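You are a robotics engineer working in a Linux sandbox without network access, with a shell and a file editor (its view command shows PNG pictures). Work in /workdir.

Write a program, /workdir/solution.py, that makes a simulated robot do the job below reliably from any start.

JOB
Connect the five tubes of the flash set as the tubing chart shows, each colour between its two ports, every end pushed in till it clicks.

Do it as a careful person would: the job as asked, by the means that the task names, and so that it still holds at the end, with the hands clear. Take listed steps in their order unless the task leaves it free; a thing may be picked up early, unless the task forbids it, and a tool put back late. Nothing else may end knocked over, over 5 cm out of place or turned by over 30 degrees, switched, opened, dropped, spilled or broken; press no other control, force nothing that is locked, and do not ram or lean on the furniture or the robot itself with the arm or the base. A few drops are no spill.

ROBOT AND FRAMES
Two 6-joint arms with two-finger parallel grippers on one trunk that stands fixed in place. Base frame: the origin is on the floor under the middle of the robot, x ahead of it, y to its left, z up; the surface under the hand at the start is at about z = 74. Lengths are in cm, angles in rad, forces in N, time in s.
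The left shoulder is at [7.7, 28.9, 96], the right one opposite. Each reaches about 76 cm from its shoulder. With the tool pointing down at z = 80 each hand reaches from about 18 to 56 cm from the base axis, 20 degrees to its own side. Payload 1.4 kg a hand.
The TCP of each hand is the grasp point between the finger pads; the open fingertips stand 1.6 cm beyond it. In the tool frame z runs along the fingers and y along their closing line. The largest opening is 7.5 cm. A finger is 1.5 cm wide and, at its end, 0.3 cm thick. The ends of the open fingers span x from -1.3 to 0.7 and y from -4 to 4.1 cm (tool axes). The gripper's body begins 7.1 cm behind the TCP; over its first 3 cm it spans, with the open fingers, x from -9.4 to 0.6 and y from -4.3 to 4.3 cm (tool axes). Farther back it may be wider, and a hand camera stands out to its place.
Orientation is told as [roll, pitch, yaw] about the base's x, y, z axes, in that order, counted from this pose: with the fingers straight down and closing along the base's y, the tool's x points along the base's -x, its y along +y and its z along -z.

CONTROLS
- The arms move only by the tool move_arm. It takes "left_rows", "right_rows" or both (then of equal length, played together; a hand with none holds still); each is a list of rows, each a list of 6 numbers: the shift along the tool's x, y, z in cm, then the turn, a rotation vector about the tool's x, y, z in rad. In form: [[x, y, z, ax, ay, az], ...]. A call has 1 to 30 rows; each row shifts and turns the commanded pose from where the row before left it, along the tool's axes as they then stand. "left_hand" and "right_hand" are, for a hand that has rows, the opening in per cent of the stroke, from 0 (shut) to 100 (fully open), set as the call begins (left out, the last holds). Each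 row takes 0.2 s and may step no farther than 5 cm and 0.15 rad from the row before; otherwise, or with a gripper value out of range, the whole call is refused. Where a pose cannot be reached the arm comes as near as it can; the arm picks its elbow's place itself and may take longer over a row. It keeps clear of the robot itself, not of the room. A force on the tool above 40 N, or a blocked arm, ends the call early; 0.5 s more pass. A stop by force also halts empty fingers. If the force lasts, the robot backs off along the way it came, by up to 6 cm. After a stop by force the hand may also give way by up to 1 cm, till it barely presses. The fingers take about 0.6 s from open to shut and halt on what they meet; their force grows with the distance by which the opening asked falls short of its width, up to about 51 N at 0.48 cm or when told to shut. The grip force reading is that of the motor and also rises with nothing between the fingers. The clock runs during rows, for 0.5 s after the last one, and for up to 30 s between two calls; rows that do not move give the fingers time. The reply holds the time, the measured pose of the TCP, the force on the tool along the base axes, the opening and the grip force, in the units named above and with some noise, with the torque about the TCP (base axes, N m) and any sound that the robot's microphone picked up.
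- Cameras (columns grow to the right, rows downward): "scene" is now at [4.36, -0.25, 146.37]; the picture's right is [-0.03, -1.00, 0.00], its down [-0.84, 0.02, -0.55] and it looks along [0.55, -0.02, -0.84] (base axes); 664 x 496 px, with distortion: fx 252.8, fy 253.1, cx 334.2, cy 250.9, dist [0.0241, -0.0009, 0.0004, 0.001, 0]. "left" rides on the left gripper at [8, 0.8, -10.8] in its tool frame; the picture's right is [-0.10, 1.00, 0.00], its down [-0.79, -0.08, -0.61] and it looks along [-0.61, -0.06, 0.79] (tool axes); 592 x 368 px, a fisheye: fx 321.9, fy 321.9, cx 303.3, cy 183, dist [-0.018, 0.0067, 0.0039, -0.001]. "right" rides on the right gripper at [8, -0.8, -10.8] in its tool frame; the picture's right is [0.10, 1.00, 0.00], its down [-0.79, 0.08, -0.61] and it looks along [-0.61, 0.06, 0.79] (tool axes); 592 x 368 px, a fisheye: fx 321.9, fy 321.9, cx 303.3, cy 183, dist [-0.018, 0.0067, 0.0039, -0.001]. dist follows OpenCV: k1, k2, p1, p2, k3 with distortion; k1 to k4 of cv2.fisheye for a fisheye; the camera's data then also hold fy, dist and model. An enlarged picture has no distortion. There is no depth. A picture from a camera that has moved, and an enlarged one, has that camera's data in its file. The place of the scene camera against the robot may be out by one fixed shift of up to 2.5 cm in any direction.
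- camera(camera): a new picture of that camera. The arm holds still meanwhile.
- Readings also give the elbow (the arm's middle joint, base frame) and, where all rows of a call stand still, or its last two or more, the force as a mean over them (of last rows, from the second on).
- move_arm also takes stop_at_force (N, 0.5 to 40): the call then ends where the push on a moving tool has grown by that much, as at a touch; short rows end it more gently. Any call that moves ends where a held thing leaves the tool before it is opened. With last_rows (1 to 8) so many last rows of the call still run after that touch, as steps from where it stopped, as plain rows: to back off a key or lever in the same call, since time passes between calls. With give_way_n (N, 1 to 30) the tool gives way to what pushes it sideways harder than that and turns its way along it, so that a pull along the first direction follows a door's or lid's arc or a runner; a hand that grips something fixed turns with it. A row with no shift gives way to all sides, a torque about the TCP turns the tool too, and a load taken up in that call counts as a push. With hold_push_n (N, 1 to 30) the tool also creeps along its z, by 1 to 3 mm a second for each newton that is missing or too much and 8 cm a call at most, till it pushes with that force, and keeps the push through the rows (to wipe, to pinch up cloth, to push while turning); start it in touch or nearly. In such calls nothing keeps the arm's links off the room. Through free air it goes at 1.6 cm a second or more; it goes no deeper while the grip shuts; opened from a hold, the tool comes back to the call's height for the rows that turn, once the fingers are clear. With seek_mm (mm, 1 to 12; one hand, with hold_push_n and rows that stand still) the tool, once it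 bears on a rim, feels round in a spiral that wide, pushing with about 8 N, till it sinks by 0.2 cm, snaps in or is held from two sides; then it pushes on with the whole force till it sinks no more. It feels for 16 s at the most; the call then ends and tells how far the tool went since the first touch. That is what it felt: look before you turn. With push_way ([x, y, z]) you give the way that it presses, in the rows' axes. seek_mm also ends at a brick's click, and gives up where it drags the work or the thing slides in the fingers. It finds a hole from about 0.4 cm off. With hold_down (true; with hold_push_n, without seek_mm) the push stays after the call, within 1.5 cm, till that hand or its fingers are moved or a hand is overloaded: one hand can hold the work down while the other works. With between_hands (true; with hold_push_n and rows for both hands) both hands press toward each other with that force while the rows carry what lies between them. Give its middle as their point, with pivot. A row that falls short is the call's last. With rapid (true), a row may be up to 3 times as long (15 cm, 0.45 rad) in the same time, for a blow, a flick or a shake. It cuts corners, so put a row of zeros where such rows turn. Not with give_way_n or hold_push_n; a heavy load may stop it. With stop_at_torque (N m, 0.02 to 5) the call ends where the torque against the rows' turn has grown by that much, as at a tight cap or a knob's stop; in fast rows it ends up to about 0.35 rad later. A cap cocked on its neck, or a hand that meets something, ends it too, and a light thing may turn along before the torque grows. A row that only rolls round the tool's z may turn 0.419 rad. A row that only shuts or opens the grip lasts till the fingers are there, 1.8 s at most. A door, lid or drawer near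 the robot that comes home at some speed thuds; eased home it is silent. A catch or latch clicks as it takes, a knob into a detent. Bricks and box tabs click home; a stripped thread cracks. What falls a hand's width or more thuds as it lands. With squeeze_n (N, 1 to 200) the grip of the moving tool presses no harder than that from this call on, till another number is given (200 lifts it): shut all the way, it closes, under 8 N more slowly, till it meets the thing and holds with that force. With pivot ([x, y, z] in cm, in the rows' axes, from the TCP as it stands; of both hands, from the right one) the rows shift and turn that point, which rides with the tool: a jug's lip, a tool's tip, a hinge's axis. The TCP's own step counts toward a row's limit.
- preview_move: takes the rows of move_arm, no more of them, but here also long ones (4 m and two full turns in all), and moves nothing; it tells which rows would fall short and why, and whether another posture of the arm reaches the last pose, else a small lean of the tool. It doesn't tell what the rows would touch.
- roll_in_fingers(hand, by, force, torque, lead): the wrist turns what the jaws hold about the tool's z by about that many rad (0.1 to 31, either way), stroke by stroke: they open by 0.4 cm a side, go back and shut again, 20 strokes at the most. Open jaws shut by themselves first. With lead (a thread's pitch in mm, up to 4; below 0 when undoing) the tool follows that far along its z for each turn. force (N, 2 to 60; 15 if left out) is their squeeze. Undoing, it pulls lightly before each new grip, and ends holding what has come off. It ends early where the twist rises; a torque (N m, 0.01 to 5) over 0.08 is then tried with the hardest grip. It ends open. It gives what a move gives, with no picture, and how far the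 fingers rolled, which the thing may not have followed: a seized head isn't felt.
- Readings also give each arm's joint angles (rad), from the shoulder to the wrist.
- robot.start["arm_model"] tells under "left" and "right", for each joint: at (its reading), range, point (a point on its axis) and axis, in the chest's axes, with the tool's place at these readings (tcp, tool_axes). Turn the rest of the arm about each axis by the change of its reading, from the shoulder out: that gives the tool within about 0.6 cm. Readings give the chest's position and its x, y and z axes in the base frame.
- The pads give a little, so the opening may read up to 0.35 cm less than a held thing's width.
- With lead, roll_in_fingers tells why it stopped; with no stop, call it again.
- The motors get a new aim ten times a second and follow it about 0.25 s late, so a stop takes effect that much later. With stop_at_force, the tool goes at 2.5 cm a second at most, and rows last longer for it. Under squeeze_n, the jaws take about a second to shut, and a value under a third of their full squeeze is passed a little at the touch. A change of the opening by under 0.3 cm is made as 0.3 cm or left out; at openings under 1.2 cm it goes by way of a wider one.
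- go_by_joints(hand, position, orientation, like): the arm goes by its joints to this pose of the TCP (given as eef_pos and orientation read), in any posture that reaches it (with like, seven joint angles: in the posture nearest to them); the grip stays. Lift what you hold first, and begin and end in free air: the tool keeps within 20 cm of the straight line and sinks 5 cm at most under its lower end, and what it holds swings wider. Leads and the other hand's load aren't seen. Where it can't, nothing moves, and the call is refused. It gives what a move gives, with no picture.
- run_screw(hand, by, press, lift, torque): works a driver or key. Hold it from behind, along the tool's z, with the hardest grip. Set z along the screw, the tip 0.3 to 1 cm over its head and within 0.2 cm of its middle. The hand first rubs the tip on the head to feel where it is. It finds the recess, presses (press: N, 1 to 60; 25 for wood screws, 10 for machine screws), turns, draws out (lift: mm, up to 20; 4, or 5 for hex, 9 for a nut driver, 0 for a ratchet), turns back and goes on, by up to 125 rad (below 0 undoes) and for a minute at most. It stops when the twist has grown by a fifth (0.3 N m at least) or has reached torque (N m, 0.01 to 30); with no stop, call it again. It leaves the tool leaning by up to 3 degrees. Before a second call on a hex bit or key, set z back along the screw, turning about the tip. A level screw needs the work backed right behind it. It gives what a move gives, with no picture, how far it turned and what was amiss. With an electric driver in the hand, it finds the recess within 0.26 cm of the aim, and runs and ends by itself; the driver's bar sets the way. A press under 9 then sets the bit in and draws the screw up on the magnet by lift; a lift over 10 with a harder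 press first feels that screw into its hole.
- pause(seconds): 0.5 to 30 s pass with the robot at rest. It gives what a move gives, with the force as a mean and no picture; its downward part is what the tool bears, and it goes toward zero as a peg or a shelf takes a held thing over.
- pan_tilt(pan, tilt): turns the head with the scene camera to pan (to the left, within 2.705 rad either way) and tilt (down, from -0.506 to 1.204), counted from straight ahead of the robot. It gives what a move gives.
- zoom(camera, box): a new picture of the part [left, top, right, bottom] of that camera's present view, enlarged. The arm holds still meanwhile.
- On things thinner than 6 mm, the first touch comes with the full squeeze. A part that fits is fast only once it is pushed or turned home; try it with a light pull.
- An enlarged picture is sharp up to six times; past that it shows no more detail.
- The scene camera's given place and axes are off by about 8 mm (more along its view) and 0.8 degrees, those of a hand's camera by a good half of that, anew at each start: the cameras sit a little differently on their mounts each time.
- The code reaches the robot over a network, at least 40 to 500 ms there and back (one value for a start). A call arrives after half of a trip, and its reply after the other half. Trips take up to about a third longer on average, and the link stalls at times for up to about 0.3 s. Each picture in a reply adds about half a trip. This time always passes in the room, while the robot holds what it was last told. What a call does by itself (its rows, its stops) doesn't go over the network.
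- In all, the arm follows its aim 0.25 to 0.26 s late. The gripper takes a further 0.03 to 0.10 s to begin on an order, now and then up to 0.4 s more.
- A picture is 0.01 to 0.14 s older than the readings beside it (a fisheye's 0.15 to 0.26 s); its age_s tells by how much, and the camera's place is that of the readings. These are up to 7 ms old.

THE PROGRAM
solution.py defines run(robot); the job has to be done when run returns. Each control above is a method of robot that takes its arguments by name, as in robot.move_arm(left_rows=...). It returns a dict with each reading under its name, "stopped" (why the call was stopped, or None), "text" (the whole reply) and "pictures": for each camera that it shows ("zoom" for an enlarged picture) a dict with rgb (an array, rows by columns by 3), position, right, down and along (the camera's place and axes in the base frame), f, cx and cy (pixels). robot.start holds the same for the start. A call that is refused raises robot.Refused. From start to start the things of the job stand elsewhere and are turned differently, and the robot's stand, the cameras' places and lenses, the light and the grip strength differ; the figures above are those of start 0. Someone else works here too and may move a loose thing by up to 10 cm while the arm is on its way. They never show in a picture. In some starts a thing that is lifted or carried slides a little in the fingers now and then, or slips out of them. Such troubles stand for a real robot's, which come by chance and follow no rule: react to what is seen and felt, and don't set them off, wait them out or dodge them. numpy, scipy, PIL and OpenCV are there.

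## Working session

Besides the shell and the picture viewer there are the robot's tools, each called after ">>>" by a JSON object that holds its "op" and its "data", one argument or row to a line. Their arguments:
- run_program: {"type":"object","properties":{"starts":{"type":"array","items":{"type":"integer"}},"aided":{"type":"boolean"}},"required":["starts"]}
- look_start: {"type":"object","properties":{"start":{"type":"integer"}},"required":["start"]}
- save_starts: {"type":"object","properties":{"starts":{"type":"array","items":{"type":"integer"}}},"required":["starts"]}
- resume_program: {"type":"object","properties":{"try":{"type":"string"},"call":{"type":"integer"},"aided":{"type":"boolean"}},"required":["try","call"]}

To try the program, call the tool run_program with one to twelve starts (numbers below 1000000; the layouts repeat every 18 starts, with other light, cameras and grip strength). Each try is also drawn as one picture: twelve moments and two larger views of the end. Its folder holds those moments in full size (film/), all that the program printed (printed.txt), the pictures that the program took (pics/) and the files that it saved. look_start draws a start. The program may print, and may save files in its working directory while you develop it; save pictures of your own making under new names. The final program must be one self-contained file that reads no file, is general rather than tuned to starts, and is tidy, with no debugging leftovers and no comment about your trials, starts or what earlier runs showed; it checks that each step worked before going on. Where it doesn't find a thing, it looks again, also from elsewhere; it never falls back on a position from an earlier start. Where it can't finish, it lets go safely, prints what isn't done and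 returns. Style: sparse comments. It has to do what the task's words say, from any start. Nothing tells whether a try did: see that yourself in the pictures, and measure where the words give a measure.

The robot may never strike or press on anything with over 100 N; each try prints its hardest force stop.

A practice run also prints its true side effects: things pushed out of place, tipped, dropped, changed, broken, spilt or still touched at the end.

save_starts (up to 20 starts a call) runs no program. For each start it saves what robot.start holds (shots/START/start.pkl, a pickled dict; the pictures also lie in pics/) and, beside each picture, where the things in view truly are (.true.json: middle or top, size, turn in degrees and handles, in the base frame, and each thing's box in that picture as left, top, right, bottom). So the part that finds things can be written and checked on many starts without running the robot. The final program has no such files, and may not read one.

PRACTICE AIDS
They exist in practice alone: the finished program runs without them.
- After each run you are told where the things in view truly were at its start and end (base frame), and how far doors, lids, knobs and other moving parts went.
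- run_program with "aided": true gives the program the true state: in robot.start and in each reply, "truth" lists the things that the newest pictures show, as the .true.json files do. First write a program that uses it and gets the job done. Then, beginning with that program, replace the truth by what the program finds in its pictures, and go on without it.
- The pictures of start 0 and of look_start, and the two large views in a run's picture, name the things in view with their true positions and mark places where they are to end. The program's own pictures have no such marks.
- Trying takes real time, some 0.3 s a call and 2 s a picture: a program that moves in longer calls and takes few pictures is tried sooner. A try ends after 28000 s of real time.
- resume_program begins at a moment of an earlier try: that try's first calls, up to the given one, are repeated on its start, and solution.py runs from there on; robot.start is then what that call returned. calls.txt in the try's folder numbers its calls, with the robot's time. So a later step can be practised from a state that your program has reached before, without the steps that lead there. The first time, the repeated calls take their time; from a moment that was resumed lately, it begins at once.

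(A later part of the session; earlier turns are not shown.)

>>> {"op": "run_program", "data": {
  "starts": [35,18,20,21,22,23,25,26]
}}

```text
start 35: the program ran to its end; ended at 1041 s after 504 calls; force stops 0; side effects: none; picture: runs/020_start35/film.png
truly, at the start (base frame, cm): red tube middle [39.9, 26.7, 74.3]; red tube end middle [42.9, 42.5, 74.6], turned 169.0 degrees; red tube end middle [37.0, 11.0, 74.6], turned 169.0 degrees; blue tube middle [33.2, -19.3, 74.3]; blue tube end middle [33.2, -3.3, 74.6], turned 180.0 degrees; blue tube end middle [33.2, -35.3, 74.6], turned -179.0 degrees; yellow tube middle [46.8, -16.8, 74.3]; yellow tube end middle [47.1, 2.9, 74.6], turned 180.0 degrees; yellow tube end middle [46.5, -36.5, 74.6], turned 179.0 degrees; green tube middle [44.9, 11.8, 74.3]; green tube end middle [43.9, 30.7, 74.6], turned -177.0 degrees; green tube end middle [45.9, -7.1, 74.6], turned -177.0 degrees; black tube middle [42.6, 1.8, 74.3]; black tube end middle [43.5, 22.0, 74.6], turned 178.0 degrees; black tube end middle [41.8, -18.4, 74.6], turned 177.0 degrees; mug middle [49.0, -60.0, 77.7], turned -50.0 degrees
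truly, at the end (base frame, cm): red tube middle [39.0, 25.1, 75.7]; red tube end middle [47.2, 31.8, 76.7], turned 166.0 degrees; red tube end middle [47.2, 19.0, 76.6], turned -24.0 degrees; blue tube middle [39.1, 18.6, 75.7]; blue tube end middle [47.2, 26.1, 76.5], turned -55.0 degrees; blue tube end middle [47.2, 13.5, 76.6], turned -67.0 degrees; yellow tube middle [37.8, -2.4, 75.3]; yellow tube end middle [47.2, 8.0, 76.6], turned -148.0 degrees; yellow tube end middle [47.2, -12.2, 76.6], turned 44.0 degrees; green tube middle [38.1, -8.5, 75.2]; green tube end middle [47.2, 0.8, 76.6], turned -112.0 degrees; green tube end middle [47.2, -17.8, 76.6], turned 92.0 degrees; black tube middle [37.7, -15.8, 75.3]; black tube end middle [47.2, -4.8, 76.6], turned -123.0 degrees; black tube end middle [47.2, -26.0, 76.6], turned 175.0 degrees; mug middle [49.0, -60.0, 77.7], turned -50.0 degrees
l connect red b0.3 [-11.5 -20.4  -1.8] PUMP A seen 0.24,-0.03|0.97 down [-0.11 -0.02  0.14] F8 held p0|0.52 push 7:1.37 snap
 red:conn 0.2-30
[162] l connect red b0.3 [-5.7 10.8  1. ] SOLVENTS A seen 0.33,-0.00|0.97 down [-0.15  0.16  0.2 ] F8 held p-0|0.53 push 7:1.39 snap
 blu:move 8.3--6
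[224] l move blue b0.8 [-15.3 -35.9  -1.6] [-13.2   2.2  -1.5   1.8] seen 0.27,0.01|0.92 down [-0.   -0.01  0.28] F6
 blu:conn 2.5--6
[268] l connect blue b0.3 [-13.4   2.7   1.7] SOLVENTS B seen 0.42,-0.03|0.97 down [0.01 0.1  0.22] F9 held p4|0.53 push 6:1.37 snap
 blu:conn 0.4-30
[330] l connect blue b0.3 [-13.7 -29.8  -1.5] PUMP B seen 0.20,-0.02|0.97 down [-0.06 -0.06  0.24] F6 held p1|0.50 push 7:1.41 snap
 yel:move 32.3--7 bla:move 10.9--18
[394] r move black b0.8 [ -6.7 -49.4  -1.6] [-12.3 -65.   -0.7   1.8] seen 1.26,0.15|0.64 down [-0.05 -0.    0.2 ] F8
 bla:conn 1.1--18
[439] r connect black b0.3 [-11.  -66.5  -1.1] COLLECT IN seen 0.06,0.01|0.84 down [-0.02 -0.1   0.19] F12 held p-0|0.44 push 8:1.47 snap
 bla:conn 0.7-30
[505] r connect black b0.3 [ -8.7 -28.8   1. ] DETECTOR OUT seen 0.12,0.01|0.87 down [-0.13  0.07  0.23] F10 held p-0|0.43 push 6:1.35 snap
 yel:rake 30.1--4
[565] r rake yellow b3.3 [ -0.4 -32.2   1.6] [ -6.  -32.2   1.6   0. ] down [0.22 0.03 0.3 ] [-4.41 -2.69  6.18]
 gre:move 28.4--7
[602] l move green b0.3 [-4.6 -1.7 -1.7] [-8.5 -8.7 -1.4  4.5] seen 0.12,0.04|0.78 down [0.02 0.07 0.11] F8
 yel:move 25.5--3 gre:move 12.7--7
[643] r move green b-0.4 [ -5.7 -45.6  -1.4] [-10.7 -60.3  -1.2   4.5] seen 0.06,0.00|0.97 down [0.04 0.02 0.23] F7
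 gre:conn 4.3--7
[689] r connect green b0.3 [-10.9 -59.6  -1.3] COLUMN OUT seen 0.18,0.02|0.94 down [-0.03 -0.07  0.23] F9 held p4|0.48 push 8:1.46 snap
 gre:conn 1.2-30
[758] r connect green b0.3 [ -9.2 -21.8   1.2] DETECTOR IN seen 0.14,0.02|0.96 down [-0.02  0.07  0.27] F6 held p1|0.48 push 6:1.48 snap
 yel:move 25.6-0
[818] r move yellow b0.8 [ -2.  -67.1  -1.6] [-13.8 -61.7  -1.1   1.8] seen 0.22,-0.01|0.97 down [-0.09  0.06  0.12] F9
 yel:conn 21.1-0
[860] r connect yellow b0.3 [ -5.9 -25.6   1.5] PUMP OUT seen 0.12,0.01|0.97 down [-0.04  0.03  0.17] F4 held p0|0.49 push 6:1.61 snap
 yel:move 12.2-30
[930] r move yellow b7.3 [-13.  -49.8   1.6] [-11.5 -44.9   1.6   1.8] seen 0.00,0.00|0.81 down [-0.04 -0.06  0.32] F9
 yel:conn 1.1-30
[970] r connect yellow b0.3 [-11.6 -52.7  -1.2] COLUMN IN seen 0.07,-0.01|0.97 down [ 0.08 -0.03  0.29] F7 held p0|0.51 push 8:1.51 snap
All five tubes are connected.

start 18: the program ran to its end; ended at 967 s after 516 calls; force stops 0; side effects: none; picture: runs/020_start18/film.png
truly, at the start (base frame, cm): red tube middle [45.2, 10.8, 74.3]; red tube end middle [44.2, 26.8, 74.6], turned -175.0 degrees; red tube end middle [46.0, -5.2, 74.6], turned -180.0 degrees; blue tube middle [35.2, -25.5, 74.3]; blue tube end middle [35.6, -9.5, 74.6], turned 179.0 degrees; blue tube end middle [34.9, -41.5, 74.6], turned 179.0 degrees; yellow tube middle [45.6, -21.2, 74.3]; yellow tube end middle [38.0, -3.6, 74.7], turned -51.0 degrees; yellow tube end middle [49.5, -40.4, 74.6], turned -169.0 degrees; green tube middle [41.9, 26.0, 74.3]; green tube end middle [37.7, 44.4, 74.6], turned -167.0 degrees; green tube end middle [46.7, 7.8, 74.7], turned -73.0 degrees; black tube middle [41.8, -4.2, 74.3]; black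 tube end middle [41.6, 15.9, 74.6], turned -174.0 degrees; black tube end middle [44.0, -24.0, 74.6], turned -161.0 degrees; mug middle [49.0, -65.0, 77.7], turned -50.0 degrees
truly, at the end (base frame, cm): red tube middle [39.0, 20.1, 75.3]; red tube end middle [47.2, 26.8, 76.6], turned 25.0 degrees; red tube end middle [47.2, 14.0, 76.6], turned 100.0 degrees; blue tube middle [39.0, 14.6, 75.5]; blue tube end middle [47.2, 21.2, 76.6], turned -86.0 degrees; blue tube end middle [47.2, 8.5, 76.6], turned 107.0 degrees; yellow tube middle [37.8, -7.3, 75.2]; yellow tube end middle [47.2, 3.0, 76.6], turned 86.0 degrees; yellow tube end middle [47.2, -17.2, 76.6], turned 96.0 degrees; green tube middle [38.0, -13.8, 75.5]; green tube end middle [47.2, -4.2, 76.6], turned 128.0 degrees; green tube end middle [47.2, -22.8, 76.6], turned -52.0 degrees; black tube middle [37.7, -20.7, 75.2]; black tube end middle [47.2, -9.8, 76.6], turned -111.0 degrees; black tube end middle [47.2, -31.0, 76.6], turned 34.0 degrees; mug middle [49.0, -65.0, 77.7], turned -50.0 degrees
ect blue b0.3 [-12.8 -26.1  -1.6] PUMP B seen 0.31,-0.04|0.97 down [-0.06 -0.05  0.22] F6 held p0|0.52 push 6:1.40 snap
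 blu:conn 0.3-30
[186] l connect blue b0.3 [-11.2   5.8   1.3] SOLVENTS B seen 0.41,-0.00|0.97 down [-0.11  0.05  0.19] F10 held p0|0.53 push 7:1.45 snap
 yel:move 11.0--8
[244] r move yellow b0.3 [  0.9 -66.9  -1.3] [ -8.5 -68.2  -0.5   1.8] seen 0.17,-0.02|0.97 down [-0.07 -0.    0.08] F6
 yel:move 22.1--8
[279] r move yellow b-0.4 [ -7.6 -71.   -1.2] [ -6.1 -63.   -2.    1.8] seen 0.09,-0.03|0.97 down [-0.06  0.04  0.2 ] F6
 yel:move 10.0--9
[316] l move yellow b-0.4 [ -8.3 -24.5  -1.6] [-13.3 -19.7  -2.4   1.8] seen 0.25,-0.02|0.94 down [-0.17  0.09  0.16] F5
 yel:conn 1.4--9
[355] r connect yellow b0.3 [-14.1 -18.6   1.3] PUMP OUT seen 0.12,0.02|0.97 down [-0.17  0.05  0.32] F9 held p-1|0.47 push 6:1.45 snap
 yel:conn 0.5-30
[411] r connect yellow b0.3 [ -6.2 -55.8  -1.2] COLUMN IN seen 0.07,-0.02|0.97 down [ 0.02 -0.05  0.2 ] F7 held p0|0.46 push 6:1.33 snap
 bla:move 9.0-0
[466] r move black b0.3 [-10.6 -50.7  -1.8] [-12.5 -67.5  -0.9   1.8] seen 0.07,-0.02|0.91 down [-0.03 -0.05  0.21] F12
 bla:conn 4.0-0
[503] r connect black b0.3 [-12.4 -67.7  -1.1] COLLECT IN seen 0.14,0.00|0.85 down [-0.06 -0.04  0.25] F10 held p1|0.45 push 8:1.40 snap
 bla:conn 1.1-30
[562] r connect black b0.3 [ -9.5 -29.5   1.1] DETECTOR OUT seen 0.11,-0.01|0.94 down [-0.16  0.06  0.24] F10 held p-1|0.45 push 6:1.33 snap
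 gre:move 28.1--8
[615] l move green b9.3 [ -4.8 -10.4  -1.2] [-12.2 -13.   -1.3   1.8] seen 0.00,0.00|0.81 down [-0.03  0.03  0.36] F6
 gre:move 11.7--8
[648] r move green b0.8 [ -9.7 -20.9   1.9] [-10.  -60.    2.    4.5] seen 0.18,-0.05|0.93 down [-0.   -0.07  0.28] F6
 red:move 8.6-0
[692] l move red b0.8 [-4.2 -0.8  1.6] [-13.6  20.    1.2   1.8] seen 0.20,-0.00|0.97 down [-0.02 -0.13  0.01] F4
 red:conn 6.8-0 gre:conn 6.4-0
[728] r connect green b0.3 [-14.3 -24.    1.5] DETECTOR IN seen 0.16,0.01|0.97 down [-0.08  0.1   0.34] F7 held p-0|0.47 push 8:1.43 snap
 gre:conn 0.3-30
[790] r connect green b0.3 [-11.  -59.7  -1.1] COLUMN OUT seen 0.25,-0.03|0.97 down [ 0.   -0.05  0.28] F7 held p1|0.44 push 7:1.55 snap
 red:conn 6.6-0
[848] l connect red b0.0 [ -8.2 -10.1  -1.2] PUMP A seen 0.05,-0.04|0.94 down [-0.08 -0.08  0.12] F11 held p0|0.50 push 7:1.35 snap
 red:conn 0.7-30
[908] l connect red b0.3 [-15.1  10.9   1.5] SOLVENTS A seen 0.33,0.02|0.97 down [-0.01  0.06  0.28] F10 held p0|0.51 push 7:1.36 snap
All five tubes are connected.

start 20: the program ran to its end; ended at 1021 s after 547 calls; force stops 0; side effects: none; picture: runs/020_start20/film.png
truly, at the start (base frame, cm): red tube middle [39.8, 27.7, 74.3]; red tube end middle [40.0, 43.8, 74.6], turned 179.0 degrees; red tube end middle [39.6, 11.7, 74.6], turned 179.0 degrees; blue tube middle [44.8, -17.2, 74.3]; blue tube end middle [46.7, -1.5, 74.6], turned 169.0 degrees; blue tube end middle [41.3, -32.8, 74.6], turned 159.0 degrees; yellow tube middle [47.5, -12.2, 74.3]; yellow tube end middle [47.6, 7.5, 74.6], turned 176.0 degrees; yellow tube end middle [47.2, -32.0, 74.6], turned 175.0 degrees; green tube middle [34.0, 25.6, 74.3]; green tube end middle [35.1, 44.5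, 74.6], turned 177.0 degrees; green tube end middle [32.8, 6.8, 74.6], turned 176.0 degrees; black tube middle [46.1, -3.5, 74.4]; black tube end middle [47.7, 16.7, 74.6], turned 174.0 degrees; black tube end middle [45.7, -23.7, 74.7], turned -94.0 degrees
truly, at the end (base frame, cm): red tube middle [39.0, 20.5, 75.3]; red tube end middle [47.2, 26.8, 76.6], turned -51.0 degrees; red tube end middle [47.2, 14.0, 76.6], turned 97.0 degrees; blue tube middle [39.0, 14.6, 75.5]; blue tube end middle [47.2, 21.2, 76.6], turned 107.0 degrees; blue tube end middle [47.2, 8.5, 76.6], turned 86.0 degrees; yellow tube middle [37.9, -6.5, 75.4]; yellow tube end middle [47.1, 3.1, 76.6], turned -93.0 degrees; yellow tube end middle [47.2, -17.2, 76.6], turned -90.0 degrees; green tube middle [38.1, -13.9, 75.4]; green tube end middle [47.1, -4.3, 76.7], turned -153.0 degrees; green tube end middle [47.2, -22.8, 76.6], turned -94.0 degrees; black tube middle [37.6, -20.7, 75.3]; black tube end middle [47.2, -9.8, 76.6], turned 137.0 degrees; black tube end middle [47.2, -31.0, 76.6], turned -80.0 degrees; mug middle [49.0, -65.0, 77.7], turned -50.0 degrees
h 7:1.47 snap
 yel:rake 33.0-23
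[225] l rake yellow b6.3 [ -0.4 -25.6  -1.6] [ -6.  -25.6  -1.6   0. ] down [-0.01  0.03  0.54] [-4.4   2.25  7.13]
 yel:move 26.3-2 gre:move 6.8--4
[254] r move green b0.8 [-15.7 -19.2   1.5] [-11.3 -61.5   1.5   1.8] seen 0.22,-0.05|0.93 down [-0.02 -0.11  0.34] F6
 gre:conn 1.5--17
[295] r connect green b0.3 [-13.6 -24.9   1.6] DETECTOR IN seen 0.25,0.03|0.97 down [-0.03  0.03  0.29] F4 held p-1|0.49 push 7:1.47 snap
 gre:conn 0.3-30
[349] r connect green b0.3 [-11.5 -61.2  -1.4] COLUMN OUT seen 0.12,0.00|0.96 down [-0.02 -0.05  0.23] F6 held p-1|0.47 push 8:1.53 snap
 yel:move 33.4-2
[406] l move yellow b4.3 [ -4.9 -23.5  -1.8] [ -7.3 -24.6  -1.3   4.5] seen 0.00,0.00|0.83 down [-0.02  0.07  0.12] F7
 yel:move 30.1--6
[443] l move yellow b-0.4 [ -8.2 -19.7  -1.3] [-13.8  -2.8  -2.1   1.8] seen 0.24,0.04|0.94 down [-0.05  0.02  0.2 ] F6
 yel:move 19.8--6
[480] l move yellow b0.3 [-14.4  -2.6  -1.6] [-14.7  -5.5  -2.1   1.8] seen 0.29,0.07|0.93 down [0.06 0.06 0.3 ] F9
 yel:conn 19.7--6
[518] l connect yellow b0.3 [-14.9  -4.    1.3] PUMP OUT seen 0.25,0.01|0.97 down [0.04 0.15 0.31] F8 held p-1|0.53 push 7:1.50 snap
 yel:move 10.8-30
[579] r move yellow b11.3 [-12.1 -33.   -0.3] [-12.9 -36.6  -0.7   1.8] seen 0.00,0.00|0.86 down [0.13 0.08 0.33] F9
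 yel:conn 0.9-30
[618] r connect yellow b0.3 [ -2.2 -39.6  -0.2] COLUMN IN seen 0.11,-0.01|0.97 down [-0.03 -0.1   0.12] F10 held p1|0.48 push 8:1.55 snap
 bla:move 25.7--3
[677] l move black b0.8 [ -3.7 -16.4  -2. ] [ -9.4 -22.2  -1.9   1.8] seen 0.48,-0.02|0.86 down [-0.12  0.03  0.46] F9
 bla:move 17.5--3
[715] r move black b0.3 [ -9.4 -20.8   1.2] [-12.1 -24.6   2.    1.8] seen 0.08,0.03|0.96 down [-0.06  0.02  0.23] F3
 bla:conn 16.3--3
[754] r connect black b0.3 [-11.9 -23.1   1.5] DETECTOR OUT seen 0.16,0.02|0.94 down [-0.13 -0.03  0.23] F8 held p-0|0.49 push 6:1.27 snap
 bla:conn 1.1-30
[812] r connect black b0.3 [ -4.5 -56.   -0.7] COLLECT IN seen 0.21,0.03|0.77 down [-0.04 -0.03  0.18] F4 held p1|0.48 push 8:1.38 snap
 blu:move 11.3-0
[865] l move blue b-0.4 [ -6.1 -27.5  -1.5] [-9.4 21.6 -1.3  4.5] seen 0.15,-0.01|0.93 down [-0.06  0.04  0.17] F5
 blu:conn 5.4-0
[902] l connect blue b0.0 [-10.8 -12.9  -1.7] PUMP B seen 0.33,0.06|0.91 down [-0.09  0.01  0.25] F4 held p8|0.52 push 7:1.55 snap
 blu:conn 0.3-30
[961] l connect blue b0.3 [-13.8   5.3   1.4] SOLVENTS B seen 0.18,0.01|0.97 down [0.   0.06 0.29] F8 held p0|0.52 push 8:1.53 snap
All five tubes are connected.

start 21: the program ran to its end; ended at 978 s after 495 calls; force stops 0; side effects: none; picture: runs/020_start21/film.png
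truly, at the start (base frame, cm): red tube middle [46.8, 17.7, 74.3]; red tube end middle [46.3, 33.7, 74.6], turned -179.0 degrees; red tube end middle [47.3, 1.7, 74.6], turned -179.0 degrees; blue tube middle [35.1, -29.0, 74.3]; blue tube end middle [35.4, -13.0, 74.6], turned 179.0 degrees; blue tube end middle [34.8, -45.0, 74.6], turned 180.0 degrees; yellow tube middle [42.3, -29.3, 74.3]; yellow tube end middle [40.4, -9.6, 74.6], turned -174.0 degrees; yellow tube end middle [44.2, -48.9, 74.6], turned -174.0 degrees; green tube middle [38.5, 19.2, 74.3]; green tube end middle [41.5, 37.9, 74.6], turned 171.0 degrees; green tube end middle [35.5, 0.5, 74.6], turned 170.0 degrees; black tube middle [44.6, -2.4, 74.3]; black tube end middle [43.8, 17.8, 74.6], turned -178.0 degrees; black tube end middle [45.4, -22.6, 74.6], turned -178.0 degrees; bleed knob middle [54.0, 52.0, 75.3], turned -90.0 degrees
truly, at the end (base frame, cm): red tube middle [39.0, 15.1, 75.4]; red tube end middle [47.2, 21.8, 76.6], turned -116.0 degrees; red tube end middle [47.2, 9.0, 76.6], turned -176.0 degrees; blue tube middle [39.0, 9.7, 75.6]; blue tube end middle [47.2, 16.2, 76.7], turned 168.0 degrees; blue tube end middle [47.2, 3.5, 76.6], turned -132.0 degrees; yellow tube middle [37.9, -11.8, 75.1]; yellow tube end middle [47.2, -2.0, 76.6], turned -86.0 degrees; yellow tube end middle [47.2, -22.2, 76.6], turned -101.0 degrees; green tube middle [38.7, -16.4, 75.5]; green tube end middle [47.2, -9.2, 76.6], turned 43.0 degrees; green tube end middle [47.2, -27.8, 76.6], turned 103.0 degrees; black tube middle [37.7, -25.8, 75.3]; black tube end middle [47.2, -14.8, 76.6], turned -115.0 degrees; black tube end middle [47.2, -36.0, 76.6], turned 79.0 degrees; mug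 middle [49.0, -70.0, 77.7], turned -50.0 degrees
 yel:conn 0.3-30
[160] r connect yellow b0.3 [ -9.1 -54.4  -1.2] COLUMN IN seen 0.20,-0.02|0.97 down [-0.06 -0.09  0.18] F6 held p0|0.56 push 6:1.31 snap
 red:move 17.8--15 gre:move 10.2--22
[215] r move green b0.8 [-12.9 -20.5   1.4] [ -9.7 -55.8   1.7   1.8] seen 0.24,-0.02|0.92 down [0.05 0.01 0.32] F4
 red:move 12.5--3
[261] l move red b0.3 [-2.1 11.7  1.6] [-12.7  26.    0.5   1.8] seen 0.25,-0.02|0.97 down [-0.   -0.11  0.09] F6
 red:conn 2.4-4
[297] l connect red b0.3 [-6.1  0.3 -0.7] PUMP A seen 0.08,-0.05|0.97 down [-0.05  0.02  0.14] F9 held p0|0.51 push 8:1.44 snap
 red:conn 0.3-59
[352] l connect red b0.3 [-16.5  10.5   1.6] SOLVENTS A seen 0.24,-0.00|0.97 down [-0.01  0.05  0.25] F10 held p-1|0.50 push 7:1.41 snap
 blu:move 28.0--3 gre:conn 8.6--22
[412] r connect green b0.3 [ -9.5 -56.4  -1.5] COLUMN OUT seen 0.19,-0.02|0.96 down [ 0.11 -0.09  0.2 ] F7 held p-1|0.50 push 7:1.60 snap
 gre:conn 0.5-30
[479] r connect green b0.3 [-12.4 -18.8   1.5] DETECTOR IN seen 0.33,0.02|0.97 down [-0.16  0.06  0.28] F8 held p-0|0.52 push 7:1.31 snap
 blu:move 28.0--3
[538] l move blue b-0.4 [-13.  -34.4  -1.6] [-11.6  10.   -1.5   1.8] seen 0.34,-0.01|0.85 down [0.08 0.01 0.5 ] F6
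(COLUMN OUT out 0.33) bla:move 26.7-0 blu:conn 4.6--3
[582] l connect blue b0.3 [-12.4 -21.4  -1.6] PUMP B seen 0.25,-0.01|0.97 down [-0.12 -0.08  0.22] F8 held p-0|0.49 push 6:1.41 snap
(COLUMN OUT out 0.33) blu:conn 1.4-30
[642] l connect blue b0.3 [-13.    5.8   1.4] SOLVENTS B seen 0.19,0.02|0.97 down [-0.06  0.06  0.3 ] F5 held p-1|0.51 push 7:1.41 snap
(COLUMN OUT out 0.33) bla:move 36.5-0
[705] r move black b5.3 [ -3.4 -39.1  -1.5] [ -6.  -34.5  -1.6   1.8] seen 0.00,0.00|0.68 down [-0.01 -0.02  0.34] F5
(COLUMN OUT out 0.33) bla:move 18.8-0
[746] r move black b0.3 [ -6.1 -39.6  -1.6] [-10.4 -69.2  -1.3   4.5] seen 0.15,0.04|0.70 down [-0.08  0.01  0.16] F6
(COLUMN OUT out 0.33) bla:conn 6.4-0
[784] r connect black b0.3 [-10.4 -69.1  -1.5] COLLECT IN seen 0.25,-0.01|0.79 down [-0.13 -0.08  0.29] F7 held p-2|0.53 push 8:1.52 snap
(COLUMN OUT out 0.33) bla:move 7.3-30
[846] r move black b8.3 [-10.2 -35.3   1.3] [-11.4 -42.6   1.6   1.8] seen 0.10,0.00|0.86 down [-0.05 -0.06  0.26] F4
(COLUMN OUT out 0.35) bla:conn 0.7-30
[881] r connect black b0.3 [ -9.6 -34.2   1.1] DETECTOR OUT seen 0.15,-0.07|0.86 down [-0.14  0.09  0.19] F14 held p6|0.52 push 8:1.53 snap
(COLUMN OUT out 0.38)
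[939] r seat green b0.3 [ -2.  -49.6   0. ] COLUMN OUT push 7:0.83
All five tubes are connected.

start 22: the program ran to its end; ended at 1017 s after 528 calls; force stops 0; side effects: none; picture: runs/020_start22/film.png
truly, at the start (base frame, cm): red tube middle [41.5, 18.9, 74.3]; red tube end middle [42.3, 34.9, 74.6], turned 176.0 degrees; red tube end middle [40.7, 2.9, 74.6], turned 177.0 degrees; blue tube middle [35.6, -31.5, 74.3]; blue tube end middle [36.8, -15.6, 74.6], turned 176.0 degrees; blue tube end middle [34.5, -47.5, 74.6], turned 176.0 degrees; yellow tube middle [39.7, -25.7, 74.3]; yellow tube end middle [40.5, -6.0, 74.6], turned 178.0 degrees; yellow tube end middle [39.0, -45.4, 74.6], turned 178.0 degrees; green tube middle [36.6, 22.3, 74.3]; green tube end middle [38.3, 41.1, 74.6], turned 175.0 degrees; green tube end middle [35.0, 3.4, 74.6], turned 174.0 degrees; black tube middle [44.1, 2.7, 74.3]; black tube end middle [45.6, 22.9, 74.6], turned 176.0 degrees; black tube end middle [42.6, -17.4, 74.6], turned 175.0 degrees
truly, at the end (base frame, cm): red tube middle [39.2, 14.6, 75.3]; red tube end middle [47.2, 21.8, 76.6], turned -54.0 degrees; red tube end middle [47.2, 9.0, 76.6], turned 115.0 degrees; blue tube middle [39.0, 9.6, 75.4]; blue tube end middle [47.2, 16.2, 76.6], turned -89.0 degrees; blue tube end middle [47.2, 3.5, 76.6], turned 105.0 degrees; yellow tube middle [39.1, -14.5, 75.2]; yellow tube end middle [47.1, -2.0, 76.6], turned -2.0 degrees; yellow tube end middle [47.2, -22.2, 76.6], turned 106.0 degrees; green tube middle [38.6, -17.1, 75.2]; green tube end middle [47.2, -9.1, 76.6], turned 79.0 degrees; green tube end middle [47.2, -27.8, 76.6], turned 111.0 degrees; black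 tube middle [37.6, -25.6, 75.2]; black tube end middle [47.2, -14.8, 76.6], turned -111.0 degrees; black tube end middle [47.2, -36.0, 76.6], turned -108.0 degrees; mug middle [49.0, -70.0, 77.7], turned -50.0 degrees
2|0.97 down [-0.   -0.11  0.35] F11 held p-1|0.46 push 7:1.48 snap
 gre:move 11.2--16 red:conn 2.0--25
[214] l connect red b0.3 [ -7.8 -18.6  -1.6] PUMP A seen 0.17,-0.03|0.97 down [-0.09 -0.06  0.18] F8 held p1|0.50 push 5:1.29 snap
 red:conn 0.3-30
[274] l connect red b0.3 [-7.3 10.9  1. ] SOLVENTS A seen 0.14,0.02|0.97 down [0.06 0.08 0.26] F7 held p-0|0.46 push 8:1.49 snap
 gre:move 13.8--16
[332] r move green b0.8 [-13.5 -17.5   1.5] [ -9.5 -59.8   1.4   1.8] seen 0.42,-0.02|0.92 down [-0.01  0.01  0.36] F7
(COLUMN IN gone) gre:conn 3.7--14
[375] r connect green b0.3 [ -9.1 -23.1   1.4] DETECTOR IN seen 0.33,0.03|0.97 down [-0.01  0.07  0.25] F8 held p-2|0.46 push 6:1.49 snap
 gre:conn 0.2-30
[433] r connect green b0.3 [ -9.4 -62.   -1.4] COLUMN OUT seen 0.51,-0.04|0.97 down [-0.05 -0.11  0.42] F8 held p-0|0.45 push 7:1.38 snap
 yel:conn 2.8-30
[489] r connect yellow b0.7 [ -2.9 -43.    0.7] COLUMN IN seen 0.12,0.01|0.97 down [-0.09  0.07  0.17] F14 held p1|0.45 push 8:1.66 snap
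(PUMP OUT out 0.30) blu:move 25.9-0
[547] r move blue b-0.4 [-14.1 -69.7  -1.6] [-13.6 -65.   -1.9   1.8] seen 0.41,-0.01|0.97 down [0.   0.01 0.67] F9
 blu:move 30.7--4
[579] r move blue b0.3 [-13.  -64.1  -1.8] [ -9.1 -65.8   0.    1.8] seen 0.31,-0.02|0.97 down [-0.05  0.02  0.55] F13
(PUMP OUT out 0.30) blu:move 28.6--4
[620] r move blue b-0.4 [-10.2 -40.4   1. ] [ -7.9 -21.6   1.2   4.5] seen 0.08,0.00|0.94 down [-0.02 -0.02  0.31] F7
 blu:move 13.9--4
[658] l move blue b-0.4 [ -8.  -21.8   1.2] [-7.3  9.5  1.3  4.5] seen 0.12,-0.03|0.97 down [-0.03  0.04  0.26] F4
 bla:move 21.5-0 blu:conn 4.0--4
[701] l connect blue b0.3 [ -9.3 -22.6  -1.5] PUMP B seen 0.24,-0.02|0.96 down [-0.03 -0.05  0.26] F5 held p3|0.49 push 7:1.51 snap
 blu:conn 0.4-30
[769] l connect blue b0.3 [-9.6  5.1  1.1] SOLVENTS B seen 0.21,0.00|0.97 down [0.1  0.07 0.22] F10 held p1|0.47 push 7:1.29 snap
 bla:move 23.3-0
[829] r move black b0.3 [ -5.9 -38.9  -1.7] [ -6.7 -69.3  -1.2   4.5] seen 0.05,-0.00|0.82 down [ 0.   -0.04  0.25] F10
 bla:move 15.7-0
[871] r move black b0.8 [ -6.7 -68.5  -1.3] [ -9.4 -68.6  -0.2   1.8] seen 0.39,0.00|0.86 down [ 0.09 -0.02  0.61] F7
 bla:conn 4.7-0
[904] r connect black b0.3 [ -8.  -34.2   1.2] DETECTOR OUT seen 0.06,0.02|0.92 down [-0.14  0.08  0.2 ] F11 held p0|0.45 push 8:1.60 snap
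 bla:conn 0.3-30
[963] r connect black b0.3 [ -9.  -68.6  -1.1] COLLECT IN seen 0.47,-0.01|0.87 down [ 0.04 -0.02  0.55] F7 held p-1|0.41 push 7:1.48 snap
All five tubes are connected.

start 23: the program ran to its end; ended at 1190 s after 581 calls; force stops 0; side effects: none; picture: runs/020_start23/film.png
truly, at the start (base frame, cm): red tube middle [45.9, 30.4, 74.3]; red tube end middle [44.5, 46.4, 74.6], turned -176.0 degrees; red tube end middle [47.3, 14.5, 74.6], turned -176.0 degrees; blue tube middle [36.5, -16.9, 74.3]; blue tube end middle [37.3, -1.0, 74.6], turned 177.0 degrees; blue tube end middle [35.6, -32.9, 74.6], turned 177.0 degrees; yellow tube middle [46.3, -14.0, 74.3]; yellow tube end middle [46.8, 5.7, 74.6], turned 179.0 degrees; yellow tube end middle [45.7, -33.7, 74.6], turned 179.0 degrees; green tube middle [38.5, 37.4, 74.3]; green tube end middle [42.8, 55.9, 74.6], turned 167.0 degrees; green tube end middle [34.3, 19.0, 74.6], turned 167.0 degrees; black tube middle [42.2, 7.1, 74.3]; black tube end middle [42.0, 27.4, 74.6], turned -180.0 degrees; black tube end middle [42.3, -13.1, 74.6], turned -180.0 degrees; mug middle [49.0, -55.0, 77.7], turned -50.0 degrees
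truly, at the end (base frame, cm): red tube middle [39.0, 30.0, 75.3]; red tube end middle [47.2, 36.8, 76.6], turned -88.0 degrees; red tube end middle [47.2, 24.0, 76.6], turned 93.0 degrees; blue tube middle [39.0, 24.4, 75.5]; blue tube end middle [47.2, 31.2, 76.6], turned -80.0 degrees; blue tube end middle [47.2, 18.5, 76.6], turned 34.0 degrees; yellow tube middle [38.2, 3.3, 75.5]; yellow tube end middle [47.2, 13.0, 76.6], turned -122.0 degrees; yellow tube end middle [47.2, -7.2, 76.6], turned -72.0 degrees; green tube middle [38.9, -2.2, 75.2]; green tube end middle [47.1, 5.8, 76.6], turned -129.0 degrees; green tube end middle [47.2, -12.8, 76.6], turned 96.0 degrees; black tube middle [37.7, -10.8, 75.2]; black tube end middle [47.2, 0.2, 76.6], turned 89.0 degrees; black tube end middle [47.2, -21.0, 76.6], turned 3.0 degrees; mug middle [49.0, -55.0, 77.7], turned -50.0 degrees
ap
 yel:rake 17.8--13
[300] l rake yellow b9.3 [ -0.5 -40.3  -1.6] [ -6.  -40.3  -1.6   0. ] down [0.04 0.08 0.16] [-1.86  0.18  3.4 ]
 bla:move 17.6--17 gre:conn 8.0--18
[345] l connect green b0.3 [-14.  -17.4  -1.8] COLUMN OUT seen 0.28,-0.04|0.97 down [ 0.03 -0.1   0.2 ] F8 held p0|0.50 push 5:1.66 snap
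 gre:conn 0.8-30
[414] r connect green b0.3 [-14.8 -20.1   1.4] DETECTOR IN seen 0.58,0.02|0.97 down [-0.11 -0.02  0.54] F5 held p-1|0.50 push 6:1.48 snap
 blu:move 6.8--3
[472] l move blue b-0.4 [-11.1 -37.4  -1.7] [-8.7 -4.6 -1.8  4.5] seen 0.21,-0.01|0.93 down [-0.07 -0.03  0.22] F7
 blu:conn 2.3--3
[514] l connect blue b0.3 [-8.8 -5.2  1.4] SOLVENTS B seen 0.43,-0.02|0.93 down [-0.07  0.11  0.22] F7 held p6|0.49 push 7:1.44 snap
 blu:move 7.5-30
[576] l move blue b7.3 [-10.4 -25.6   1.5] [ -9.8 -21.    1.5   1.8] seen 0.30,0.00|0.85 down [-0.03  0.03  0.19] F7
 blu:move 7.9-30
[618] l move blue b13.3 [-11.2 -18.1  -1.5] [-13.4 -14.3  -1.5   1.8] seen 0.40,0.00|0.80 down [-0.07  0.02  0.21] F9
 blu:move 10.2-30
[656] l move blue b7.3 [-15.4 -21.1  -1.4] [-13.2 -19.   -1.2   1.8] seen 0.10,0.00|0.81 down [-0.07  0.08  0.27] F12
 blu:conn 0.3-30
[695] l connect blue b0.3 [-12.5 -26.6  -1.1] PUMP B seen 0.16,-0.03|0.97 down [-0.17 -0.02  0.2 ] F19 held p-0|0.48 push 8:1.42 snap
 bla:move 23.6--3
[756] l move black b13.3 [ -7.2 -36.6  -1.6] [ -8.8 -43.4  -1.8   1.8] seen 0.20,0.00|0.81 down [-0.08  0.07  0.16] F3
 bla:move 13.4--3
[799] r move black b0.3 [ -8.7 -56.1   1.6] [-10.1 -65.6   1.9   1.8] seen 0.11,0.02|0.88 down [-0.   -0.07  0.12] F7
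 bla:conn 7.1--3
[843] r connect black b0.3 [-10.2 -65.4  -1.4] COLLECT IN seen 0.24,-0.00|0.83 down [-0.   -0.05  0.14] F6 held p0|0.48 push 8:1.48 snap
 bla:conn 4.0-30
[914] r connect black b0.3 [ -7.7 -26.2   1.3] DETECTOR OUT seen 0.13,-0.02|0.94 down [-0.03  0.03  0.32] F5 held p1|0.48 push 5:1.30 snap
 yel:move 33.6-0
[969] l move yellow b10.3 [ -5.4 -41.1  -1.8] [-10.3 -42.7  -1.9   1.8] seen 0.10,0.00|0.82 down [-0.03  0.08  0.09] F6
 yel:move 16.7-0
[1012] l move yellow b-0.4 [ -6.1 -32.8  -2.1] [-10.8 -14.7  -2.2   4.5] seen 0.29,-0.00|0.91 down [-0.02 -0.01  0.12] F4
 yel:conn 6.2-0
[1057] l connect yellow b0.3 [ -9.  -52.1  -1.3] COLUMN IN seen 0.19,-0.03|0.97 down [-0.11 -0.06  0.2 ] F5 held p-0|0.52 push 6:1.61 snap
 yel:conn 1.8-30
[1124] l connect yellow b0.3 [-11.3 -14.5   1.2] PUMP OUT seen 0.36,-0.01|0.96 down [-0.05  0.11  0.24] F10 held p4|0.52 push 8:1.41 snap
All five tubes are connected.

start 25: the program ran to its end; ended at 1233 s after 543 calls; force stops 0; side effects: none; picture: runs/020_start25/film.png
truly, at the start (base frame, cm): red tube middle [47.3, 18.8, 74.3]; red tube end middle [48.6, 34.8, 74.6], turned 174.0 degrees; red tube end middle [46.1, 2.8, 74.6], turned 174.0 degrees; blue tube middle [33.1, -27.1, 74.3]; blue tube end middle [33.3, -11.2, 74.6], turned 179.0 degrees; blue tube end middle [32.9, -43.1, 74.6], turned 180.0 degrees; yellow tube middle [43.5, -16.2, 74.3]; yellow tube end middle [39.5, 3.1, 74.6], turned -172.0 degrees; yellow tube end middle [47.8, -35.4, 74.6], turned -170.0 degrees; green tube middle [34.6, 17.2, 74.3]; green tube end middle [34.4, 36.2, 74.6], turned -179.0 degrees; green tube end middle [34.7, -1.7, 74.6], turned 180.0 degrees; black tube middle [44.1, 5.1, 74.3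]; black tube end middle [45.8, 25.2, 74.6], turned 165.0 degrees; black tube end middle [41.5, -15.0, 74.7], turned -99.0 degrees
truly, at the end (base frame, cm): red tube middle [39.0, 20.3, 75.4]; red tube end middle [47.2, 26.8, 76.6], turned 90.0 degrees; red tube end middle [47.2, 14.0, 76.6], turned 90.0 degrees; blue tube middle [38.9, 14.8, 75.5]; blue tube end middle [47.2, 21.2, 76.6], turned -80.0 degrees; blue tube end middle [47.2, 8.5, 76.6], turned 110.0 degrees; yellow tube middle [38.1, -8.4, 75.5]; yellow tube end middle [47.1, 3.0, 76.6], turned -95.0 degrees; yellow tube end middle [47.2, -17.2, 76.6], turned 68.0 degrees; green tube middle [38.4, -13.4, 75.2]; green tube end middle [47.2, -4.2, 76.6], turned -91.0 degrees; green tube end middle [47.2, -22.8, 76.6], turned 86.0 degrees; black tube middle [39.1, -18.0, 75.9]; black tube end middle [47.2, -9.8, 76.6], turned -91.0 degrees; black tube end middle [47.2, -31.0, 76.6], turned -91.0 degrees; mug middle [49.0, -65.0, 77.7], turned -50.0 degrees
gre:conn 0.8--6
[250] r connect green b0.3 [ -6.  -57.2  -1.4] COLUMN OUT seen 0.06,-0.02|0.96 down [ 0.01 -0.07  0.23] F6 held p0|0.43 push 8:1.45 snap
 gre:conn 0.6-30
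[320] r connect green b0.3 [-12.5 -19.7   1.3] DETECTOR IN seen 0.09,0.04|0.97 down [-0.14  0.01  0.26] F9 held p-1|0.47 push 6:1.38 snap
 blu:conn 3.9--6
[384] l connect blue b0.3 [-12.5 -10.   -1.7] PUMP B seen 0.32,-0.02|0.97 down [-0.09 -0.06  0.16] F9 held p0|0.50 push 6:1.42 snap
 blu:move 7.8-30
[456] l move blue b9.3 [-10.9  -1.4   1.7] [-8.8 -5.2  1.1  1.8] seen 0.40,0.00|0.80 down [-0.08  0.    0.13] F9
 blu:conn 0.3-30
[498] l connect blue b0.3 [-5.3  3.5  1. ] SOLVENTS B seen 0.38,-0.02|0.95 down [-0.05  0.06  0.1 ] F10 held p4|0.51 push 8:1.54 snap
 red:move 10.4--3
[566] l move red b0.3 [-13.9  21.8   1.7] [-10.2  19.9   2.2   1.8] seen 0.58,-0.01|0.97 down [ 0.03 -0.02  0.25] F7
 red:move 12.4--3
[604] l move red b0.8 [-10.2  21.    1.7] [-12.8  18.3   1.7   1.8] seen 0.47,-0.02|0.97 down [-0.07 -0.03  0.1 ] F7
 red:move 12.9--3
[644] l move red b0.3 [-12.3  19.    1.6] [-14.2  15.4   0.9   1.8] seen 0.53,-0.00|0.97 down [0.   0.01 0.19] F6
 red:conn 9.5--3
[684] l connect red b0.3 [-13.9  15.8   1.1] SOLVENTS A seen 0.50,0.00|0.97 down [-0.06  0.11  0.29] F12 held p0|0.48 push 8:1.40 snap
 red:conn 1.0-30
[752] l connect red b0.3 [-3.4 -9.2  0. ] PUMP A seen 0.21,0.02|0.95 down [-0.04  0.05  0.09] F14 held p1|0.46 push 6:1.41 snap
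 bla:move 14.3--11
[818] r move black b-0.4 [ -7.3 -41.1   1.5] [-11.8 -64.2   1.3   4.5] seen 0.17,-0.04|0.90 down [-0.09 -0.03  0.28] F7
 bla:conn 8.9--11
[862] r connect black b0.3 [ -5.3 -24.4   1.4] DETECTOR OUT seen 0.01,0.04|0.96 down [-0.08 -0.04  0.26] F4 held p-2|0.44 push 7:1.45 snap
 bla:conn 0.8-30
[936] r connect black b0.3 [-12.8 -66.8  -1.6] COLLECT IN seen 0.04,-0.02|0.69 down [-0.02 -0.07  0.36] F7 held p0|0.44 push 8:1.48 snap
 yel:move 18.3-0
[1001] r move yellow b0.8 [ -8.9 -24.4   1.8] [-14.2 -17.3   1.1   1.8] seen 0.08,0.02|0.97 down [-0.07  0.09  0.31] F4
 yel:move 15.2-0
[1043] l move yellow b0.8 [-14.  -17.   -1.7] [-11.8 -18.9  -1.8   1.8] seen 0.49,0.03|0.94 down [-0.06  0.02  0.29] F7
 yel:conn 8.1-0
[1090] r connect yellow b0.3 [-12.1 -17.8   1.4] PUMP OUT seen 0.28,0.05|0.97 down [-0.07  0.07  0.28] F9 held p-3|0.48 push 6:1.54 snap
 yel:conn 3.6-30
[1164] r connect yellow b0.3 [ -3.1 -54.4  -0.9] COLUMN IN seen 0.12,-0.02|0.97 down [-0.12 -0.04  0.24] F7 held p-0|0.48 push 6:1.44 snap
All five tubes are connected.

start 26: the program ran to its end; ended at 1189 s after 627 calls; force stops 0; side effects: none; picture: runs/020_start26/film.png
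truly, at the start (base frame, cm): red tube middle [37.8, 23.9, 74.3]; red tube end middle [38.4, 39.9, 74.6], turned 177.0 degrees; red tube end middle [37.3, 7.8, 74.6], turned 178.0 degrees; blue tube middle [40.7, -19.6, 74.3]; blue tube end middle [46.9, -4.9, 74.7], turned -129.0 degrees; blue tube end middle [35.1, -34.6, 74.6], turned 155.0 degrees; yellow tube middle [45.7, -18.1, 74.3]; yellow tube end middle [45.3, 1.6, 74.6], turned 179.0 degrees; yellow tube end middle [46.2, -37.8, 74.6], turned -178.0 degrees; green tube middle [41.4, 26.5, 74.3]; green tube end middle [42.0, 45.4, 74.6], turned 178.0 degrees; green tube end middle [40.8, 7.6, 74.6], turned 177.0 degrees; black tube middle [42.7, 0.7, 74.3]; black tube end middle [42.6, 20.9, 74.6], turned -178.0 degrees; black tube end middle [43.0, -19.5, 74.7], turned -89.0 degrees
truly, at the end (base frame, cm): red tube middle [39.0, 20.1, 75.3]; red tube end middle [47.2, 26.8, 76.6], turned -88.0 degrees; red tube end middle [47.2, 14.0, 76.6], turned -125.0 degrees; blue tube middle [39.0, 14.4, 75.4]; blue tube end middle [47.2, 21.2, 76.6], turned -18.0 degrees; blue tube end middle [47.2, 8.5, 76.6], turned -104.0 degrees; yellow tube middle [37.8, -7.7, 75.2]; yellow tube end middle [47.2, 3.0, 76.6], turned 104.0 degrees; yellow tube end middle [47.2, -17.2, 76.6], turned 22.0 degrees; green tube middle [39.0, -11.3, 75.6]; green tube end middle [47.2, -4.2, 76.6], turned 161.0 degrees; green tube end middle [47.2, -22.7, 76.6], turned 138.0 degrees; black tube middle [37.8, -20.5, 75.3]; black tube end middle [47.2, -9.8, 76.5], turned 0.0 degrees; black tube end middle [47.2, -31.0, 76.6], turned -172.0 degrees; mug middle [49.0, -65.0, 77.7], turned -50.0 degrees
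  0.26] F12 held p1|0.53 push 7:1.27 snap
 gre:conn 0.6-30
[494] r connect green b0.3 [-12.1 -20.5   1.3] DETECTOR IN seen 0.13,0.02|0.97 down [-0.09 -0.01  0.38] F6 held p-2|0.52 push 7:1.54 snap
 blu:move 26.7-0
[549] r move blue b-0.4 [-13.5 -61.7  -1.9] [-10.9 -69.   -0.9   1.8] seen 0.05,-0.01|0.97 down [-0.07  0.05  0.31] F4
 blu:move 33.0-0
[581] r move blue b6.3 [ -5.6 -45.7   1. ] [ -9.3 -44.2   1.1   1.8] seen 0.00,0.00|0.83 down [-0.1  -0.08  0.43] F7
 blu:move 13.4-0
[614] l move blue b0.3 [ -6.1 -39.5  -2.2] [-11.7   1.5  -1.9   4.5] seen 0.26,0.01|0.92 down [-0.04  0.04  0.56] F3
  HALTED stopped in row 7 (left hand): the held thing left the tool; the commanded pose is now the 
 blu:move 13.4-0
[650] l move blue b0.8 [ -7.3 -35.2  -1.7] [-10.   -9.4  -2.1   4.5] seen 0.49,-0.12|0.97 down [ 0.16 -0.05  0.53] F5 gap 0.63
  HALTED the fingers did not close on the blue tube
 blu:move 18.5-0
[684] l move blue b0.8 [ -7.2 -34.7  -1.7] [-9.9 -6.2 -2.1  4.5] seen 0.34,-0.06|0.93 down [ 0.01 -0.05  0.51] F6
 blu:conn 12.6-0
[727] l connect blue b0.0 [ -9.6 -38.8  -1.4] PUMP B seen 0.32,0.04|0.95 down [-0.03  0.    0.26] F5
  HALTED stopped in row 5 (left hand): the held thing left the tool; the commanded pose is now the 
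 blu:move 12.1-0
[762] l move blue b0.8 [-11.   -7.3   1.4] [-13.8   2.7   1.2   1.8] seen 0.13,-0.01|0.97 down [-0.02 -0.05  0.23] F8
 blu:move 13.3-0
[801] l move blue b0.8 [-14.1  -1.1   1.5] [-13.6   3.1   0.8   1.8] seen 0.15,0.00|0.97 down [-0.1   0.04  0.25] F12
 blu:conn 4.1-0
[840] l connect blue b0.3 [-13.6   3.5   0.9] SOLVENTS B seen 0.28,-0.01|0.97 down [0.04 0.03 0.36] F6 held p1|0.44 rim [0.07 0.19 0.31] held p1|0.44 push 8:1.36 snap
 blu:conn 2.0-30
[918] l connect blue b0.3 [-14.3 -27.2  -1.1] PUMP B seen 0.26,-0.04|0.97 down [-0.09 -0.05  0.38] F13 held p-1|0.45 rim [0.   0.1  0.26] held p-0|0.43 push 7:1.45 snap
 yel:move 20.2-0
[989] r move yellow b0.8 [ -3.2 -26.    1.5] [-11.1 -17.8   1.    4.5] seen 0.08,-0.00|0.97 down [-0.03  0.02  0.48] F4
 yel:move 14.2-0
[1026] r move yellow b0.8 [ -3.7 -52.9  -1.2] [ -7.3 -51.3  -1.    1.8] seen 0.20,-0.01|0.97 down [-0.03  0.02  0.34] F11
 yel:conn 8.1-0
[1066] r connect yellow b0.3 [-11.2 -14.4   1.6] PUMP OUT seen 0.29,-0.00|0.97 down [-0.15 -0.02  0.29] F5 held p2|0.56 push 6:1.47 snap
 yel:conn 2.0-30
[1129] r connect yellow b0.3 [ -7.1 -53.5  -1.2] COLUMN IN seen 0.10,-0.03|0.97 down [-0.07 -0.07  0.21] F5 held p-0|0.54 push 8:1.61 snap
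All five tubes are connected.
```

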